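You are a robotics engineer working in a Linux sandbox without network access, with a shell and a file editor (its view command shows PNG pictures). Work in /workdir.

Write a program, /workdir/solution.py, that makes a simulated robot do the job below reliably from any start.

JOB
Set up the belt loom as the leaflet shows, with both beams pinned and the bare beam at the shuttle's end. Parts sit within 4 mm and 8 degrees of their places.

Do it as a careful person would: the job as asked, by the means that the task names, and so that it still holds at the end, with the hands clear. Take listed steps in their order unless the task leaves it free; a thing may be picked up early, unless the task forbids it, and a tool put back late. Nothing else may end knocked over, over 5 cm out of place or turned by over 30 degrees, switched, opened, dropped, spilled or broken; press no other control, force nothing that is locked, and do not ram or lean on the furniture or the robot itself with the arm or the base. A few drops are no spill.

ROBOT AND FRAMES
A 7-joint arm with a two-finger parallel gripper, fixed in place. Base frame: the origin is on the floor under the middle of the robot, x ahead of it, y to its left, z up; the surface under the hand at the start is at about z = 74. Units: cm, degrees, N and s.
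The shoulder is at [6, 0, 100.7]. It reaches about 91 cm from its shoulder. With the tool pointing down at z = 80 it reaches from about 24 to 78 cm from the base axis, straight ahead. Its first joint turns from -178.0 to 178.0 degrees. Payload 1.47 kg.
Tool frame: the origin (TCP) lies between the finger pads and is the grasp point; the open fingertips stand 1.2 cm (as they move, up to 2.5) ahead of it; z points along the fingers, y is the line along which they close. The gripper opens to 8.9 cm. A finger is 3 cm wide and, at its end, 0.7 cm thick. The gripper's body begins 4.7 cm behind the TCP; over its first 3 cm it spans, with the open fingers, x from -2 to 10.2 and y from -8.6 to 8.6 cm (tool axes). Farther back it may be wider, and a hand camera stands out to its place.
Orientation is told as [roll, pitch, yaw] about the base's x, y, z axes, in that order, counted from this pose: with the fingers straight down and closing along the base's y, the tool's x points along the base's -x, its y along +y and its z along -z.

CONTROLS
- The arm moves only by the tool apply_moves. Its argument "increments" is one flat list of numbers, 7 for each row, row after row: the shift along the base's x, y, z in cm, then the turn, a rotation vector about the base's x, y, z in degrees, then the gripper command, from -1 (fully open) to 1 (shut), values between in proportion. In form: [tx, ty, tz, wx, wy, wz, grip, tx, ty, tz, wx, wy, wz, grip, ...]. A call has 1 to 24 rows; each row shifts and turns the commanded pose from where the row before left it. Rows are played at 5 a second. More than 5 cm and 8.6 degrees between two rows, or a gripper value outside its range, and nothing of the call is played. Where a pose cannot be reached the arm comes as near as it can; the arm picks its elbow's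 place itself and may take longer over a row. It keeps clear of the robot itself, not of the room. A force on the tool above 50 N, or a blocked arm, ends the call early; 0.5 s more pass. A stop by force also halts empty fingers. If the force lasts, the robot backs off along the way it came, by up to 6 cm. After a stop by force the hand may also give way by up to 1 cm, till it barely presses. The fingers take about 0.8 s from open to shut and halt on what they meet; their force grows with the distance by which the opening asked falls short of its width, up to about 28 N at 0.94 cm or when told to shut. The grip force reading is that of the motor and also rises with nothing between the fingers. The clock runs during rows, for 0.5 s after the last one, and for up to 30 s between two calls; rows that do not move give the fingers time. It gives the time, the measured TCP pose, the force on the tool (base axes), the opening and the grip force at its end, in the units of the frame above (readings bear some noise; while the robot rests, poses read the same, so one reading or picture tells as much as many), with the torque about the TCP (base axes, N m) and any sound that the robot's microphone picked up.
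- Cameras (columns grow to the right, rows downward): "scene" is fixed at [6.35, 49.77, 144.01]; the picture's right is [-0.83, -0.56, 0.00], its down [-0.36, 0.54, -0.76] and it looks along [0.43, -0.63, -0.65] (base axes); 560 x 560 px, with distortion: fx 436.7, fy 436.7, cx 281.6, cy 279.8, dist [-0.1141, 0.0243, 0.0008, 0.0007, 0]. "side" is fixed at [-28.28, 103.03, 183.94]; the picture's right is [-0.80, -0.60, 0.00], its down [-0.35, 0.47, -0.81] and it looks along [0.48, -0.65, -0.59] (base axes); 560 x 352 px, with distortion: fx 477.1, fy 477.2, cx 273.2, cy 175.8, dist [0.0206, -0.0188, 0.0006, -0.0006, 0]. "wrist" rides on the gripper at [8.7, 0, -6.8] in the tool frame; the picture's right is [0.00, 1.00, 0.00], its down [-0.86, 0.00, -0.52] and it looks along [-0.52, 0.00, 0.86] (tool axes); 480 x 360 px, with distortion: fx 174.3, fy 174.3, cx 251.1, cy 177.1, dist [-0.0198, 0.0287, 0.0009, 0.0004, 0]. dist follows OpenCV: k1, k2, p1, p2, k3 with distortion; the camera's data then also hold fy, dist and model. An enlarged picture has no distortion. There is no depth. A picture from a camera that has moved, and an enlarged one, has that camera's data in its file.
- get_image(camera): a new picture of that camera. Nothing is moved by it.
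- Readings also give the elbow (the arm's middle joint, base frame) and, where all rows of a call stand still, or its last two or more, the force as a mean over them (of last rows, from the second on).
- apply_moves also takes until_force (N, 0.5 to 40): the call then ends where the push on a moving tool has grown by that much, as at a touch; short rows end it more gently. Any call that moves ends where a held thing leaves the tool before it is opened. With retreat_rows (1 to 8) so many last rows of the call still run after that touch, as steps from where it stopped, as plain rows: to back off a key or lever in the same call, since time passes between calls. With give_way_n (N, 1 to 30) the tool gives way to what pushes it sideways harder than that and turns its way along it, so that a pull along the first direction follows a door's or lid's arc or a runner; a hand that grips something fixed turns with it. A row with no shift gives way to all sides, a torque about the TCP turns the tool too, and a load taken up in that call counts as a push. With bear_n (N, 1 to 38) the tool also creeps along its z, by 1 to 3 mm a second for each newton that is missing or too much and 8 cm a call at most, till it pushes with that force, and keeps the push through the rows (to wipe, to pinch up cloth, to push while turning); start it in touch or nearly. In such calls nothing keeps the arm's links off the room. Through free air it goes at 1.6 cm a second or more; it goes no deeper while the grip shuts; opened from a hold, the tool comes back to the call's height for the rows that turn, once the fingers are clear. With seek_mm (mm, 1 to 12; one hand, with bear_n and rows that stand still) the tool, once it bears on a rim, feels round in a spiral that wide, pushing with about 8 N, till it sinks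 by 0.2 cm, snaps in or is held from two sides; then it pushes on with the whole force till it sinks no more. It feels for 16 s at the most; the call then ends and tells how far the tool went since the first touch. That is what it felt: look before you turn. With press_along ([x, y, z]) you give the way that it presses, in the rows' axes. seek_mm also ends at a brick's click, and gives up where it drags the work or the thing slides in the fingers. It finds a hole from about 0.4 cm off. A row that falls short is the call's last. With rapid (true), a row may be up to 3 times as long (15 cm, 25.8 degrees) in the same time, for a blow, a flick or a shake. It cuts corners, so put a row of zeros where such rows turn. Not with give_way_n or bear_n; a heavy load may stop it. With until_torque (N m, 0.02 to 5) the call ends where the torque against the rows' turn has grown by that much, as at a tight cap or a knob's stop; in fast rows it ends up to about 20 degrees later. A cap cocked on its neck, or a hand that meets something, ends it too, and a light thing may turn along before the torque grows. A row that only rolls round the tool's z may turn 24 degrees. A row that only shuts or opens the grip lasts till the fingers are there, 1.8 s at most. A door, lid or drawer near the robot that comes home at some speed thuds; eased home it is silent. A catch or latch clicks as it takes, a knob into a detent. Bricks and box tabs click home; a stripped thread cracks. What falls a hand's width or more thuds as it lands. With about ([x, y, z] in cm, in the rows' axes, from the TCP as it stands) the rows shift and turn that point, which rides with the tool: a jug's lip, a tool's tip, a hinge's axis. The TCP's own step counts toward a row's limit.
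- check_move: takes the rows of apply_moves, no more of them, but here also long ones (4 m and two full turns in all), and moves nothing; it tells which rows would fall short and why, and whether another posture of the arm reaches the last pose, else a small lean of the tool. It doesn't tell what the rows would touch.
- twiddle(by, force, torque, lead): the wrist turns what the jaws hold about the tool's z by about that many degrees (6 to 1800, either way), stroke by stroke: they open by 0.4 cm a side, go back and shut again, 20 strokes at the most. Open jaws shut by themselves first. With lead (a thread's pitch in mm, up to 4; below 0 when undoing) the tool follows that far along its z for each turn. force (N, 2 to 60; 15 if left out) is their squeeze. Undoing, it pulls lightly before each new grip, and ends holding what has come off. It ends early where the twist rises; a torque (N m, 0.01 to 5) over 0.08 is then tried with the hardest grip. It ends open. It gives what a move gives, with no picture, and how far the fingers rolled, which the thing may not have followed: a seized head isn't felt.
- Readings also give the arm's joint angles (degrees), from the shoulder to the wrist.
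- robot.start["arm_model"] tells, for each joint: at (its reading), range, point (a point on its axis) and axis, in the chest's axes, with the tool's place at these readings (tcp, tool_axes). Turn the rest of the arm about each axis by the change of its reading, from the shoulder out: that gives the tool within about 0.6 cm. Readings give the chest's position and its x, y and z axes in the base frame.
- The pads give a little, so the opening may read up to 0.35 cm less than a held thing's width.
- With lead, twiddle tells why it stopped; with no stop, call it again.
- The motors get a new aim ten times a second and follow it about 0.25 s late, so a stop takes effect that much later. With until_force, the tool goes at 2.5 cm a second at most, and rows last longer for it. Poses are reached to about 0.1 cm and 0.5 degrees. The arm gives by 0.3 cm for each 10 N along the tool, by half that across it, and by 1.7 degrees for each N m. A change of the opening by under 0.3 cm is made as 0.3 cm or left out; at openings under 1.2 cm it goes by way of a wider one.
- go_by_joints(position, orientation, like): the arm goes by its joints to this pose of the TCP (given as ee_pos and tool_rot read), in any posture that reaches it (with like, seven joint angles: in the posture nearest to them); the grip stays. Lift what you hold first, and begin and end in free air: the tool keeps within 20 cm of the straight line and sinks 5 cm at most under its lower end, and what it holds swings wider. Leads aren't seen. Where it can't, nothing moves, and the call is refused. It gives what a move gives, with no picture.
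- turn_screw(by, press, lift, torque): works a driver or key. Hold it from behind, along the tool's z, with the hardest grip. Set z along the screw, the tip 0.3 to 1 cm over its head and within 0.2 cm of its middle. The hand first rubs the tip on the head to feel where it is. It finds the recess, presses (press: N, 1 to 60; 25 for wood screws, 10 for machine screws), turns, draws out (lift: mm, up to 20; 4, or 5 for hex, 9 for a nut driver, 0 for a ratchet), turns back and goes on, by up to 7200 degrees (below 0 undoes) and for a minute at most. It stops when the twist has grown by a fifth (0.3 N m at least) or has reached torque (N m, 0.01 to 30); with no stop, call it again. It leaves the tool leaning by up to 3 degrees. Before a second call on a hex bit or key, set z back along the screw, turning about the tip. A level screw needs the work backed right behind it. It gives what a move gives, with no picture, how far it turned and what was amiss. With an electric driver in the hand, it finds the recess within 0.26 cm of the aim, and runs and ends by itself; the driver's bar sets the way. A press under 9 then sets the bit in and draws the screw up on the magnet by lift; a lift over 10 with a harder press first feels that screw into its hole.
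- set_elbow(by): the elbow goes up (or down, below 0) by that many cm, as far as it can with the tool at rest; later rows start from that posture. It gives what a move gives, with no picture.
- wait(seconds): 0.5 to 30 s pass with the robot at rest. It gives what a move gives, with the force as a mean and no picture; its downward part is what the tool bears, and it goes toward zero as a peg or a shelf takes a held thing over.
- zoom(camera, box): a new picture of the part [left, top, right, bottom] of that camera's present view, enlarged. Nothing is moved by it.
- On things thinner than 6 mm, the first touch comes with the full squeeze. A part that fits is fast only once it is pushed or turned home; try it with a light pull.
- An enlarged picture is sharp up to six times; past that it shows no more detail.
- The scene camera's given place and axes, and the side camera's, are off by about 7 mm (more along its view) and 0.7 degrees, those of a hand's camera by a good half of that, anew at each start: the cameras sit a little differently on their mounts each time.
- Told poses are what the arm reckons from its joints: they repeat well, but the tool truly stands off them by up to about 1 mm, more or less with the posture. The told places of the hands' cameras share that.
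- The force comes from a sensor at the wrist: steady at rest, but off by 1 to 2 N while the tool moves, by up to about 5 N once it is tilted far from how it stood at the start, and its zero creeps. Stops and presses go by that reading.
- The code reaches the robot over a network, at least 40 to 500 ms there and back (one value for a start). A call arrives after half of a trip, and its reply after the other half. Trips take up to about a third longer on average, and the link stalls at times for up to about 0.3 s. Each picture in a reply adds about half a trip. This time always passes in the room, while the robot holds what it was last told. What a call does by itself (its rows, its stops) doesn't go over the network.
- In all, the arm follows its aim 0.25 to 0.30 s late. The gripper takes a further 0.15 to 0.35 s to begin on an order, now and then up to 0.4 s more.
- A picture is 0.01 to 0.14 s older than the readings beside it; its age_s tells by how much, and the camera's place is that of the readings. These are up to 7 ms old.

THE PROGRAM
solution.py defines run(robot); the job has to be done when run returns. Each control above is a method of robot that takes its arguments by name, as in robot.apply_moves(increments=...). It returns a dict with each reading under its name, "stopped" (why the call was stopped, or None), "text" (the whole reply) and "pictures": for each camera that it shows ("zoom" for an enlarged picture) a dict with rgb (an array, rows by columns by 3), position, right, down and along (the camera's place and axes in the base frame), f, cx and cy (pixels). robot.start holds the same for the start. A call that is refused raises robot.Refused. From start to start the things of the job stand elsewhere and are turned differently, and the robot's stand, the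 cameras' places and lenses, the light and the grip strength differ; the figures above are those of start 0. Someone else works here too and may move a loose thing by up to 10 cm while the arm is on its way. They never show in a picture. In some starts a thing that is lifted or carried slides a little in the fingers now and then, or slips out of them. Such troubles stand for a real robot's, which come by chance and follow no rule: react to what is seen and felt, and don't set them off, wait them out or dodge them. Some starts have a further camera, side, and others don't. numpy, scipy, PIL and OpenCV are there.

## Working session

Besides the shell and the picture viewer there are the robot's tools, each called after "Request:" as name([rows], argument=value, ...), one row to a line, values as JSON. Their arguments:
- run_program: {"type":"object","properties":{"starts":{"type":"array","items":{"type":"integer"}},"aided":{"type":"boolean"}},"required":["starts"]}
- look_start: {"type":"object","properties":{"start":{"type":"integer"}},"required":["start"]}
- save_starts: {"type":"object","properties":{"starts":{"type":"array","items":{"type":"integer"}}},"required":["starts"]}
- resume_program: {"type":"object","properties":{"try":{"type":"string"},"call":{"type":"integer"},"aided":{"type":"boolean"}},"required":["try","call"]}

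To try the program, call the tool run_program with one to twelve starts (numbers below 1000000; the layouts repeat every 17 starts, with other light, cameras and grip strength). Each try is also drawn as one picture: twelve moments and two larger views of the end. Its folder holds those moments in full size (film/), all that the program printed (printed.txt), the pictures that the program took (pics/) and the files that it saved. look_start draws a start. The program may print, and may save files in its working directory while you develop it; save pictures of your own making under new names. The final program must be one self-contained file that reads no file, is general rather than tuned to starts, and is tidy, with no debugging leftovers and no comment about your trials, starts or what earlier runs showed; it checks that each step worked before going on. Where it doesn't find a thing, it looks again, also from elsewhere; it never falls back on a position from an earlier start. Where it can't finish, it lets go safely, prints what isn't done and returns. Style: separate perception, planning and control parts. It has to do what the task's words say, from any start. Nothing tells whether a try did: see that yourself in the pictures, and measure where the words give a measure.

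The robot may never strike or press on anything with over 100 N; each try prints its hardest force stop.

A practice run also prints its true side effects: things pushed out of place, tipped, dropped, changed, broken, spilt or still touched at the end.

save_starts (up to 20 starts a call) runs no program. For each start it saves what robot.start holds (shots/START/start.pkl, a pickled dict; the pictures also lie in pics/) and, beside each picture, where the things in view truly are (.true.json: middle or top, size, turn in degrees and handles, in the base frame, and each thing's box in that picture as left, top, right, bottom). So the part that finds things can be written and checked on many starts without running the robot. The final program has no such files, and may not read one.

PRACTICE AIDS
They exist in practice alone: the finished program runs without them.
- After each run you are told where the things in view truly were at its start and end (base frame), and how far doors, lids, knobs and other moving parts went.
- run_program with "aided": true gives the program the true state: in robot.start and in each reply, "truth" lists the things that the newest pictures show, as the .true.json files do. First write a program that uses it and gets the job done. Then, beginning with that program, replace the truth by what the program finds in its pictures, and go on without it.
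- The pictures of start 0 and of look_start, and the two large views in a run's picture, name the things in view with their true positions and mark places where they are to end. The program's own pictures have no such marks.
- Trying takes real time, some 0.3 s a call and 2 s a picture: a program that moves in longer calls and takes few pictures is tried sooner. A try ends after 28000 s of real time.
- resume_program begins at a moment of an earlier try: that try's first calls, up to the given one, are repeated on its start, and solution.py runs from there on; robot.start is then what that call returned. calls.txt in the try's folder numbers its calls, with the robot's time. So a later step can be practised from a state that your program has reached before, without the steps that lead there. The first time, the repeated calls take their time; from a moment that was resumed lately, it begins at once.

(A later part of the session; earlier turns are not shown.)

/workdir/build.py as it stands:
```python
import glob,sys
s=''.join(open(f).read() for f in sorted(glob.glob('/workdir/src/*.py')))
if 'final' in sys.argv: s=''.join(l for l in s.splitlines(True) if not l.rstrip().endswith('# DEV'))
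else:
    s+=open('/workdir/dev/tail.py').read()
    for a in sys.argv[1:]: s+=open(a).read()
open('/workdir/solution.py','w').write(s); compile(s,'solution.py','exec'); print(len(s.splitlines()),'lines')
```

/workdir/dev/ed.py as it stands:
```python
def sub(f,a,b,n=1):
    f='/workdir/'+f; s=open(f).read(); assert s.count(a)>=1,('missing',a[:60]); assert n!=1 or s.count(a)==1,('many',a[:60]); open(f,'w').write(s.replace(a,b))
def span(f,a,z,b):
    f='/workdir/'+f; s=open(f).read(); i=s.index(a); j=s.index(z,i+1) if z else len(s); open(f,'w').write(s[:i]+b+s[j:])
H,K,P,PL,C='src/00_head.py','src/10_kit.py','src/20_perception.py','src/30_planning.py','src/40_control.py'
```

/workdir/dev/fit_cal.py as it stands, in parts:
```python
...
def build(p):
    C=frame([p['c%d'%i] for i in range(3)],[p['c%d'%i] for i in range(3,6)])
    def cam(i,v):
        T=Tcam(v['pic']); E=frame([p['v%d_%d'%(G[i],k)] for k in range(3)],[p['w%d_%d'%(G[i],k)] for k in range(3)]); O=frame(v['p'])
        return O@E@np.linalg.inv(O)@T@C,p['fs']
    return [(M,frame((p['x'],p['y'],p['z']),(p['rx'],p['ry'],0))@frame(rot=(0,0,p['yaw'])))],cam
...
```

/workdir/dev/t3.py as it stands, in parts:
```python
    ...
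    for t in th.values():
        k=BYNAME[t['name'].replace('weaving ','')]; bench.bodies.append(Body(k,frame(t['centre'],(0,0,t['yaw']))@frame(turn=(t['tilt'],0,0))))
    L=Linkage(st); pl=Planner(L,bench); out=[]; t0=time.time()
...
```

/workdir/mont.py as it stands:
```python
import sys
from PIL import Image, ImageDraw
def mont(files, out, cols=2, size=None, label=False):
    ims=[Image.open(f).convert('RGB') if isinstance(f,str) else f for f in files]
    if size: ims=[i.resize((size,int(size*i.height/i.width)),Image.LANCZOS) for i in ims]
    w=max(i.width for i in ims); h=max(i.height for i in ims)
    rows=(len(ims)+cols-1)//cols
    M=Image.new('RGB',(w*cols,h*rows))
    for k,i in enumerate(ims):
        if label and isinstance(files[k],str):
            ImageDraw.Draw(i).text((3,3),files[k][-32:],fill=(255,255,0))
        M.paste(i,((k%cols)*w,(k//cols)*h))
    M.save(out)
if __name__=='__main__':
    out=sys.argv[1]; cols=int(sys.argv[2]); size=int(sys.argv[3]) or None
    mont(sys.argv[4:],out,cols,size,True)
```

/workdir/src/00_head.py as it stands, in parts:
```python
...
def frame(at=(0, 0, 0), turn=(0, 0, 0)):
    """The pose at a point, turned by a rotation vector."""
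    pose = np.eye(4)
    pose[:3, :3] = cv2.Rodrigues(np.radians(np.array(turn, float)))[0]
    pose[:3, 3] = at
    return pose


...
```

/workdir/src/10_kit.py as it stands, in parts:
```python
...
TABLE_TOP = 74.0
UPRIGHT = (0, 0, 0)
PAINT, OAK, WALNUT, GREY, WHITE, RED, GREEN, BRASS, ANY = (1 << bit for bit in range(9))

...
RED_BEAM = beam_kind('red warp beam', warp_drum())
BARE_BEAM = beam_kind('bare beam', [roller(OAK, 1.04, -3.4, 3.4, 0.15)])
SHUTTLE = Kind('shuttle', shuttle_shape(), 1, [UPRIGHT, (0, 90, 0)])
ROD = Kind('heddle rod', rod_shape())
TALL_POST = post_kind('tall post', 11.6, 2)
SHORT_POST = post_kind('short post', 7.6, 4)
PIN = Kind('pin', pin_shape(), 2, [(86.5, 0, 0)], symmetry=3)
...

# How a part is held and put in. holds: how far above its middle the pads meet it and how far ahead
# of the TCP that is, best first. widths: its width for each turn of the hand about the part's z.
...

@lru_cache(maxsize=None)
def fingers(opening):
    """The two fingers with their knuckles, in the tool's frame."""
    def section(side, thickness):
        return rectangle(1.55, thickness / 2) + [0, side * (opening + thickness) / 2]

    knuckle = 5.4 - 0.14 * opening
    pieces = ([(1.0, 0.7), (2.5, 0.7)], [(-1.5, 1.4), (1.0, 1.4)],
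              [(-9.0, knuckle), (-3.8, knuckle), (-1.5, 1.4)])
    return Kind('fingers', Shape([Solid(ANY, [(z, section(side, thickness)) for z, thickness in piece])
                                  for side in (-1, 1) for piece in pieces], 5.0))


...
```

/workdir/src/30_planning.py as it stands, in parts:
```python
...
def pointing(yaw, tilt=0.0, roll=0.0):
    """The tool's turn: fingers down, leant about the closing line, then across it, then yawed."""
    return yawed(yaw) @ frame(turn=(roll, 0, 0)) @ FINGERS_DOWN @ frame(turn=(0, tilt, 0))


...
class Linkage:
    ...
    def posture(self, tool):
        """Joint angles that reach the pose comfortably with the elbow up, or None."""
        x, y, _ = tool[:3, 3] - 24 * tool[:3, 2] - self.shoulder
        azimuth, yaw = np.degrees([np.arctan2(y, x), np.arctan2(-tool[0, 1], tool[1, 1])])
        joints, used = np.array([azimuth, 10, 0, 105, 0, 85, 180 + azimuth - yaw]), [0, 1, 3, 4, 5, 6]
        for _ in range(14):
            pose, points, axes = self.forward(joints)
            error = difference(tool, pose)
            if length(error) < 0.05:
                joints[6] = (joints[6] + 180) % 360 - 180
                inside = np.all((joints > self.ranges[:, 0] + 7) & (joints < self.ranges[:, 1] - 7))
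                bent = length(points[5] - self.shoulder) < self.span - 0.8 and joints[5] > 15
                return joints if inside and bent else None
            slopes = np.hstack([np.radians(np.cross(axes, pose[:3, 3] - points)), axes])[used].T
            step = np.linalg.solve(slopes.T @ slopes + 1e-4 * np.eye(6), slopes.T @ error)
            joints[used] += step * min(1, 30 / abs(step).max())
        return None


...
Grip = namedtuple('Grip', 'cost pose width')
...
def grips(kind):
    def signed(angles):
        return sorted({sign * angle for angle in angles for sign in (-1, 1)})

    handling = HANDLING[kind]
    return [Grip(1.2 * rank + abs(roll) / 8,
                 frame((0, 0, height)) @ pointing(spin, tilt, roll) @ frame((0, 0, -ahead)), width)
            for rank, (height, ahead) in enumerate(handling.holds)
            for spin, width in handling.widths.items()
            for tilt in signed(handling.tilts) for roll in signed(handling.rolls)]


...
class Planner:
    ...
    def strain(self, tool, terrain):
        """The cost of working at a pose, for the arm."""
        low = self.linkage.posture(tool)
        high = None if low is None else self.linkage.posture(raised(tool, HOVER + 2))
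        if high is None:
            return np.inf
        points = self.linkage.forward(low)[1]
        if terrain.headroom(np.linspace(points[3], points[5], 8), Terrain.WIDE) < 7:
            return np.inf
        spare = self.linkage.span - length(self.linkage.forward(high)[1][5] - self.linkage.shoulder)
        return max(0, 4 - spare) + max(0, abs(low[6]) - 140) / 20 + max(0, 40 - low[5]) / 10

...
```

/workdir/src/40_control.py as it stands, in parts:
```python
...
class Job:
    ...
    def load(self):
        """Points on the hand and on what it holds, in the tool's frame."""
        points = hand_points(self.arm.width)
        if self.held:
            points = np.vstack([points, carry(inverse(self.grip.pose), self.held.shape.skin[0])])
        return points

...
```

```bash
cd /workdir && sed -i "s/replace('weaving ','')/replace('weaving ','').replace('brass ','')/" dev/t3.py; (python3 dev/t3.py 0 1 2 3 4 5 6 7 8 > /tmp/o1 2>&1 & python3 dev/t3.py 9 10 11 12 13 14 15 16 >/tmp/o2 2>&1; wait); cat /tmp/o1 /tmp/o2
```

```text
0 shu1.4/8,8 sho0.0 sho0.0 sho0.6/10,10 sho0.6/10,10 tal0.0 tal0.0 red0.0 bar1.1/8,8 pin0.0 pin0.0 hed1.2 2.5s
1 shu1.3/8,8 sho0.0 sho0.0 sho0.6/10,10 sho0.7/10,10 tal0.0 tal0.0 red3.0/8,8 bar0.4/8,8 pin0.0 pin0.6/10,10 hed0.0 2.6s
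2 shu1.2/8,8 sho0.0 sho0.0 sho1.3 sho0.6/10,10 tal0.0 tal0.0 red0.4/8,8 bar1.2 pin0.0 pin0.6/10,10 hed1.2 2.9s
3 shu0.5/8,8 sho0.0 sho0.6/10,10 sho0.7 sho2.8/20,20* sho0.8/10,10 tal0.0 tal0.0 red2.8/8,8 bar0.0 pin0.6/10,10 pin2.5/20,20 hed0.4/8,8 7.1s
4 shu1.4 sho0.0 sho0.0 sho3.2/20,20 sho2.7/10,10 tal0.0 tal0.0 red6.1/12,12 bar0.4/8,8 pin0.0 pin0.6/10,10 hed0.0 5.8s
5 shu1.8/8,8 sho0.2 sho0.6/10,10 sho0.6/10,10 sho0.6/10,10 tal0.0 tal0.0 red0.5/8,8 bar0.0 pin0.0 pin0.6/10,10 hed0.0 1.8s
6 shu1.6/8,8 sho0.0 sho0.2 sho0.6/10,10 sho4.0/10,10 tal0.0 tal0.0 red4.6/8,8 bar0.4/8,8 pin0.0 pin0.0 hed0.3 2.7s
7 shu1.4/8,8 sho0.0 sho0.0 sho0.6/10,10 sho2.1/10,10 tal0.0 tal0.0 red2.4/8,8 bar0.0 pin0.6/10,10 pin2.6/20,20 hed1.3/8,8 4.0s
8 shu0.8/8,8 sho0.6 sho0.6/10,10 sho1.3/10,10 sho0.6/10,10 tal0.0 tal0.0 red0.4/8,8 bar0.4/8,8 pin0.0 pin0.0 hed0.0 2.3s
9 shu2.1/8,8 sho0.0 sho0.0 sho0.6/10,10 short post NONE tal0.0 tal0.0 red0.4/8,8 bar0.2 pin0.6/10,10 pin0.6/10,10 hed0.0 3.8s
10 shu1.9/8,8 sho0.6/10,10 sho0.6/10,10 sho2.5/10,10 short post NONE tal0.0 tal0.0 red0.8/8,8 bar0.4/8,8 pin0.0 pin0.6/10,10 hed0.0 2.6s
11 shu1.0/8,8 sho0.0 sho0.4 sho0.6/10,10 sho0.6/10,10 tal0.0 tal0.6/10,10 red2.5 bar0.0 pin0.0 pin0.0 hed0.0 1.2s
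12 shu10.2/16,16 sho0.0 sho0.0 sho0.6/10,10 sho0.6/10,10 tal0.0 tal0.0 red1.1/8,8 bar0.0 pin0.0 pin0.0 hed0.0 1.1s
13 shu0.8/8,8 sho0.0 sho0.6/10,10 sho0.7 sho3.1/20,20 tal0.0 tal0.0 red0.4 bar0.0 pin0.0 pin0.6/10,10 hed1.2 2.0s
14 shuttle NONE sho0.5 sho0.6/10,10 sho0.6/10,10 short post NONE tal0.0 tal0.0 red1.1/8,8 bar0.4/8,8 pin0.0 pin0.0 hed0.0 2.7s
15 shu4.0/16,16 sho0.0 sho0.6 sho0.6/10,10 sho1.2 tal0.0 tal0.0 red0.4/8,8 bar0.4/8,8 pin0.0 pin0.0 hed1.7 1.4s
16 shu0.4/8,8 sho0.0 sho0.0 sho1.0/10,10 sho3.4/20,20 tal0.0 tal0.0 red3.2 bar0.0 pin0.0 pin0.0 hed0.0 1.4s
```

```bash
cd /workdir && python3 - <<'E'
import pickle
from PIL import Image
from mont import mont
d=pickle.load(open('runs/005_start0/d2.pkl','rb'))
s=[x for x in d if x['tag'] in('side_pin','side_post','side_rod','over_pin','over_post')]
mont([Image.fromarray(x['pic']['rgb']) for x in s],'/tmp/a.png',4,0)
E
```

```text
(no output)
```

View /tmp/a.png

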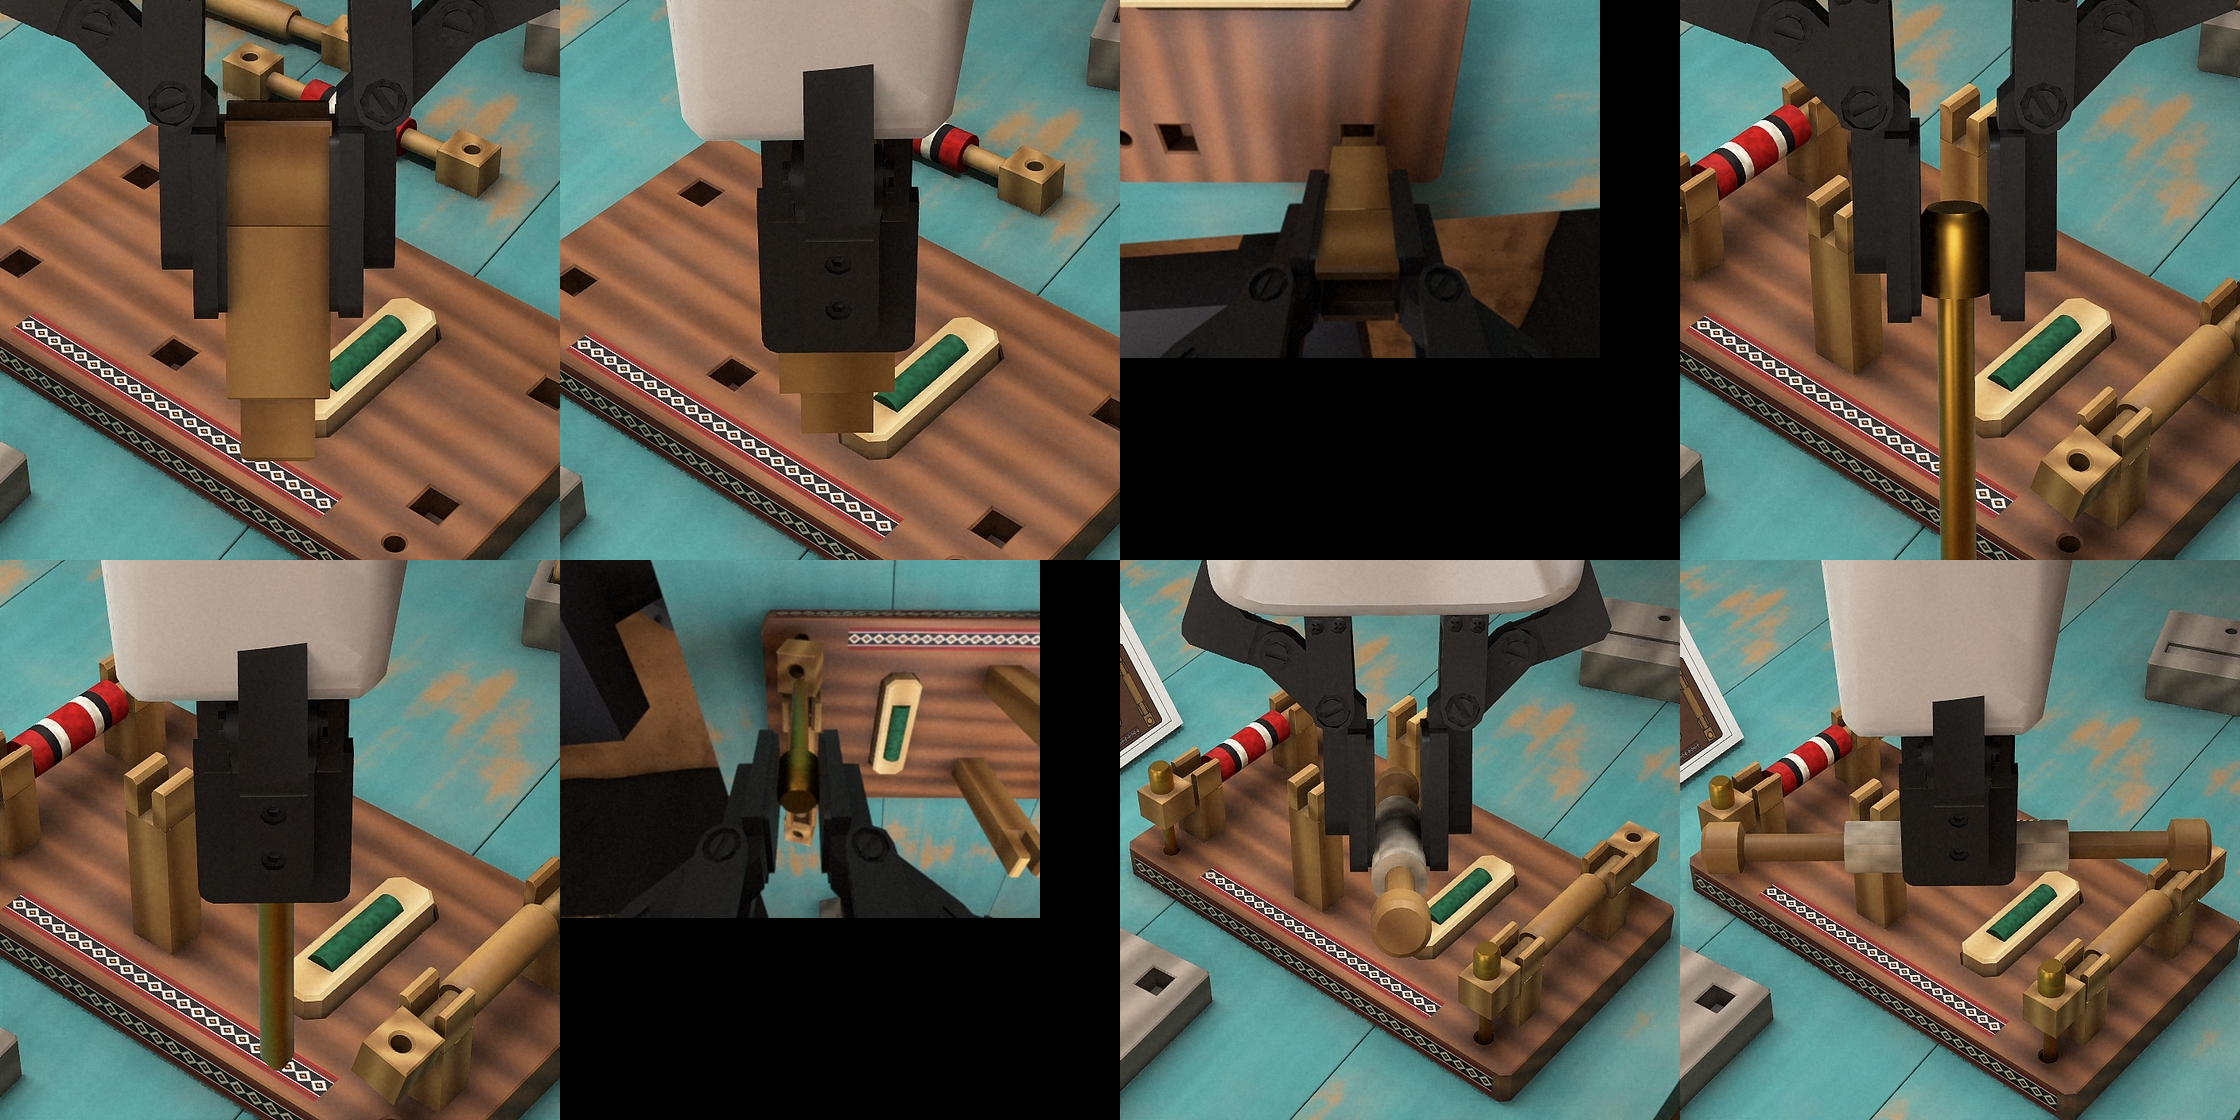

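```bash
cd /workdir && python3 - <<'E'
exec(open('/workdir/dev/ed.py').read())
span(K,"# How a part is held","@lru_cache",'''# How a part is held and put in. holds: where the pads may meet it (y and z in its own frame) and
# depths: how far the fingertips may reach past that point, both best first. widths: its width for
# each turn of the hand about the part's z. tilts and rolls: how the hand may lean about and across
# the closing line. entry: how far above its seat it first meets the loom. drop: how far above its
# seat it is let go.
Handling = namedtuple('Handling', 'holds depths widths tilts rolls entry drop')
SLIGHT_TILTS = (0, 8, 16, 24, 32)
ALL_TILTS = (0, 10, 20, 30, 45, 60, 75, 90)


def across(width):
    return {90: width, 270: width}


def along(*places):
    return [(y, 0) for y in places]


def post_handling(top):
    return Handling([(0, top - 2.8), (0, top - 1.9), (0, top - 1.1)], (1.3, 0.6, -0.2),
                    {0: 2.2, 180: 2.2, **across(2.48)}, ALL_TILTS, (0,), 1.6, 0)


def beam_handling(width):
    return Handling(along(0, 1.8, -1.8), (0.85, 0.3), across(width), SLIGHT_TILTS, (0, 12, 45), 2.8, 0)


HANDLING = {
    SHUTTLE: Handling(along(0, 1.5, -1.5, 3, -3), (0.45, 0.1), across(2.8), SLIGHT_TILTS, (0,), 0.6, 0.1),
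    SHORT_POST: post_handling(3.8),
    TALL_POST: post_handling(5.8),
    RED_BEAM: beam_handling(2.24),
    BARE_BEAM: beam_handling(2.08),
    PIN: Handling([(0, 3.4)], (0.8, 0.2, -0.6), dict.fromkeys(range(0, 360, 15), 1.6), ALL_TILTS, (0,), 6.8, 0.45),
    ROD: Handling(along(0, 1.5, -1.5), (0.55, 0.3, 0.05), across(1.44), SLIGHT_TILTS, (0,), 2.5, 0)}


''')
span(PL,"    return [Grip(1.2","            for spin",'''    return [Grip(hold_rank + 1.5 * depth_rank + abs(roll) / 8,
                 frame((0, *hold)) @ pointing(spin, tilt, roll) @ frame((0, 0, depth - FINGERTIP)), width)
            for hold_rank, hold in enumerate(handling.holds)
            for depth_rank, depth in enumerate(handling.depths)
''')
sub(K,"(2.5, 0.7)]","(FINGERTIP, 0.7)]")
sub(K,"UPRIGHT = (0, 0, 0)\n","FINGERTIP = 2.5\nUPRIGHT = (0, 0, 0)\n")
sub(PL,"max(0, 4 - spare) + max(0, abs(low[6]) - 140) / 20 + max(0, 40 - low[5]) / 10","max(0, 3 - spare) + max(0, abs(low[6]) - 150) / 20 + max(0, 28 - low[5]) / 8")
sub(PL,"joints[5] > 15","joints[5] > 10")
sub('dev/t3.py',"frame(turn=(t['tilt'],0,0))","frame(turn=(t['tilt'],0,0) if t['centre'][2]<75.15 else (0,t['tilt'],0))")
E
python3 build.py; (python3 dev/t3.py 0 1 2 3 4 5 6 7 8 > /tmp/o1 2>&1 & python3 dev/t3.py 9 10 11 12 13 14 15 16 >/tmp/o2 2>&1; wait); cat /tmp/o1 /tmp/o2
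```

```text
1545 lines
0 shu0.4 sho0.0 sho0.0 sho0.0 sho0.0 tal0.0 tal0.0 red0.0 bar0.4/8,8 pin0.0 pin0.0 hed1.5 1.2s
1 shu0.0 sho0.0 sho0.0 sho0.0 sho0.0 tal0.0 tal0.0 red2.6/8,8 bar0.0 pin0.0 pin0.4 hed0.0 1.2s
2 shu0.4 sho0.0 sho0.0 sho0.6/10,10 sho0.0 tal0.0 tal0.0 red0.0 bar1.2 pin0.0 pin0.0 hed1.5 1.1s
3 shu0.0 sho0.0 sho0.0 sho0.7 sho4.5/20,20 tal0.0 tal0.0 red2.7 bar0.0 pin0.2 pin1.8/10,10 hed0.4/8,8 2.7s
4 shu0.0 sho0.0 sho0.0 sho2.4/10,10 sho0.9/10,10 tal0.0 tal0.0 red6.4/12,12 bar0.0 pin0.0 pin0.6/10,10 hed0.0 7.2s
5 shu0.6 sho0.0 sho0.0 sho0.6/10,10 sho0.6/10,10 tal0.0 tal0.0 red0.0 bar0.0 pin0.0 pin0.6/10,10 hed0.0 1.3s
6 shu0.3 sho0.0 sho0.0 sho0.0 sho1.4/10,10 tal0.0 tal0.0 red3.1/8,8 bar0.0 pin0.0 pin0.0 hed0.0 2.1s
7 shu0.4/8,8 sho0.0 sho0.0 sho0.0 sho2.5/20,20 tal0.0 tal0.0 red2.0 bar0.0 pin0.6/10,10 pin2.5/20,20 hed0.4/8,8 2.4s
8 shu0.3 sho0.0 sho0.0 sho0.7 sho0.0 tal0.0 tal0.0 red0.0 bar0.0 pin0.0 pin0.0 hed0.0 1.1s
9 shu0.2 sho0.0 sho0.0 sho0.0 sho1.5* sho15.5/45,45 tal0.0 tal0.0 red0.0 bar0.0 pin0.6/10,10 pin0.6/10,10 hed0.0 3.1s
10 shu0.3 sho0.6/10,10 sho0.6/10,10 sho1.5/10,10 sho1.5* sho15.5/45,45 tal0.0 tal0.0 red0.4 bar0.0 pin0.0 pin0.6/10,10 hed0.0 4.7s
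11 shu0.3 sho0.0 sho0.0 sho0.0 sho0.0 tal0.0 tal0.6/10,10 red2.5 bar0.0 pin0.0 pin0.0 hed0.0 1.0s
12 shu8.4/8,8 sho0.0 sho0.0 sho0.0 sho0.6/10,10 tal0.0 tal0.0 red0.7 bar0.0 pin0.0 pin0.0 hed0.0 1.0s
13 shu0.0 sho0.0 sho0.0 sho0.6/10,10 sho2.5/20,20 tal0.0 tal0.0 red0.0 bar0.0 pin0.0 pin0.6/10,10 hed1.5 2.1s
14 shu2.7 sho0.0 sho0.0 sho0.6/10,10 sho1.5* sho15.5/45,45 tal0.0 tal0.0 red0.7 bar0.0 pin0.0 pin0.0 hed0.0 2.6s
15 shu2.1/8,8 sho0.0 sho0.0 sho0.0 sho0.7 tal0.0 tal0.0 red0.4/8,8 bar0.0 pin0.0 pin0.0 hed1.5 1.0s
16 shu0.0 sho0.0 sho0.0 sho0.6/10,10 sho2.5/20,20 tal0.0 tal0.0 red3.1/8,8 bar0.0 pin0.0 pin0.0 hed0.0 1.4s
```

Request:
run_program(starts=[0,26])

```text
start 0: the program ran to its end; ended at 517 s after 415 calls; force stops 0; side effects: none; picture: runs/007_start0/film.png
truly, at the start (base frame, cm): loom base middle [48.2, -12.5, 75.3], turned 174.0 degrees; short post middle [43.8, 20.3, 77.8], turned 157.0 degrees; short post middle [69.0, 25.5, 77.8], turned -108.0 degrees; short post middle [69.9, -2.7, 77.8], turned 130.0 degrees; short post middle [62.6, 26.9, 77.8], turned 83.0 degrees; tall post middle [61.3, 10.0, 80.8], turned -90.0 degrees; tall post middle [61.3, 4.0, 80.8], turned -90.0 degrees; red warp beam middle [55.1, -31.5, 75.2], turned -93.0 degrees; bare beam middle [67.0, -37.6, 75.2], turned -90.0 degrees; heddle rod middle [42.6, -47.4, 77.9], turned -75.0 degrees; brass pin middle [40.8, -52.0, 78.9], turned -75.0 degrees; brass pin middle [46.6, -50.4, 78.9], turned -75.0 degrees; weaving shuttle middle [40.2, 10.5, 75.2], turned -103.0 degrees; pin rack middle [43.0, -48.8, 75.8], turned -75.0 degrees
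truly, at the end (base frame, cm): loom base middle [48.2, -12.5, 75.3], turned 174.0 degrees; short post middle [62.1, -9.2, 78.8], turned 174.0 degrees; short post middle [35.3, -6.2, 78.8], turned -6.0 degrees; short post middle [61.1, -18.8, 78.8], turned 174.0 degrees; short post middle [34.2, -15.8, 78.8], turned 174.0 degrees; tall post middle [51.2, -8.0, 80.8], turned -6.0 degrees; tall post middle [50.2, -17.5, 80.8], turned 172.0 degrees; red warp beam middle [61.6, -13.9, 81.0], turned 174.0 degrees; bare beam middle [34.8, -11.1, 81.0], turned 174.0 degrees; heddle rod middle [42.6, -47.4, 78.0], turned -75.0 degrees; brass pin middle [62.5, -6.2, 79.7], turned -94.0 degrees; brass pin middle [35.6, -3.3, 79.7], turned 14.0 degrees; weaving shuttle middle [42.8, -11.9, 77.2], turned 174.0 degrees

start 26: the program ran to its end; ended at 538 s after 453 calls; force stops 0; side effects: none; picture: runs/007_start26/film.png
truly, at the start (base frame, cm): loom base middle [45.4, -10.6, 75.3], turned 160.0 degrees; short post middle [67.5, 25.5, 77.8], turned 132.0 degrees; short post middle [48.8, 35.1, 77.8], turned -150.0 degrees; short post middle [62.7, 31.9, 75.1], turned -16.0 degrees; short post middle [67.4, 12.2, 77.8], turned -125.0 degrees; tall post middle [58.1, 17.1, 80.8], turned -82.0 degrees; tall post middle [58.9, 11.2, 80.8], turned -82.0 degrees; red warp beam middle [41.2, -29.6, 75.2], turned 86.0 degrees; bare beam middle [48.1, -37.2, 75.2], turned -92.0 degrees; heddle rod middle [50.5, -47.4, 77.9], turned -58.0 degrees; brass pin middle [50.0, -52.4, 78.9], turned -58.0 degrees; brass pin middle [55.1, -49.2, 78.9], turned -58.0 degrees; weaving shuttle middle [38.7, 19.8, 75.2], turned 48.0 degrees; pin rack middle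 [51.2, -48.7, 75.8], turned -58.0 degrees
truly, at the end (base frame, cm): loom base middle [45.4, -10.6, 75.3], turned 160.0 degrees; short post middle [34.5, -1.4, 78.8], turned 160.0 degrees; short post middle [56.3, -19.8, 78.8], turned 160.0 degrees; short post middle [31.1, -10.4, 78.8], turned -20.0 degrees; short post middle [59.8, -10.8, 78.8], turned -20.0 degrees; tall post middle [49.5, -7.0, 80.8], turned 159.0 degrees; tall post middle [46.1, -16.0, 80.8], turned -20.0 degrees; red warp beam middle [41.2, -29.6, 75.2], turned 86.0 degrees; bare beam middle [48.1, -37.2, 75.2], turned -92.0 degrees; heddle rod middle [50.5, -47.4, 77.9], turned -58.0 degrees; brass pin middle [50.0, -52.4, 78.9], turned -58.0 degrees; brass pin middle [55.1, -49.2, 78.9], turned -58.0 degrees; weaving shuttle middle [40.3, -8.7, 77.2], turned -20.0 degrees; post rack middle [55.1, 16.7, 75.3], turned -82.0 degrees
```

```bash
cd /workdir && ls && wc -l src/*.py
```

```text
build.py
dev
mont.py
pics
runs
shots
solution.py
src
start0
  224 src/00_head.py
  192 src/10_kit.py
  554 src/20_perception.py
  264 src/30_planning.py
  286 src/40_control.py
 1520 total
```

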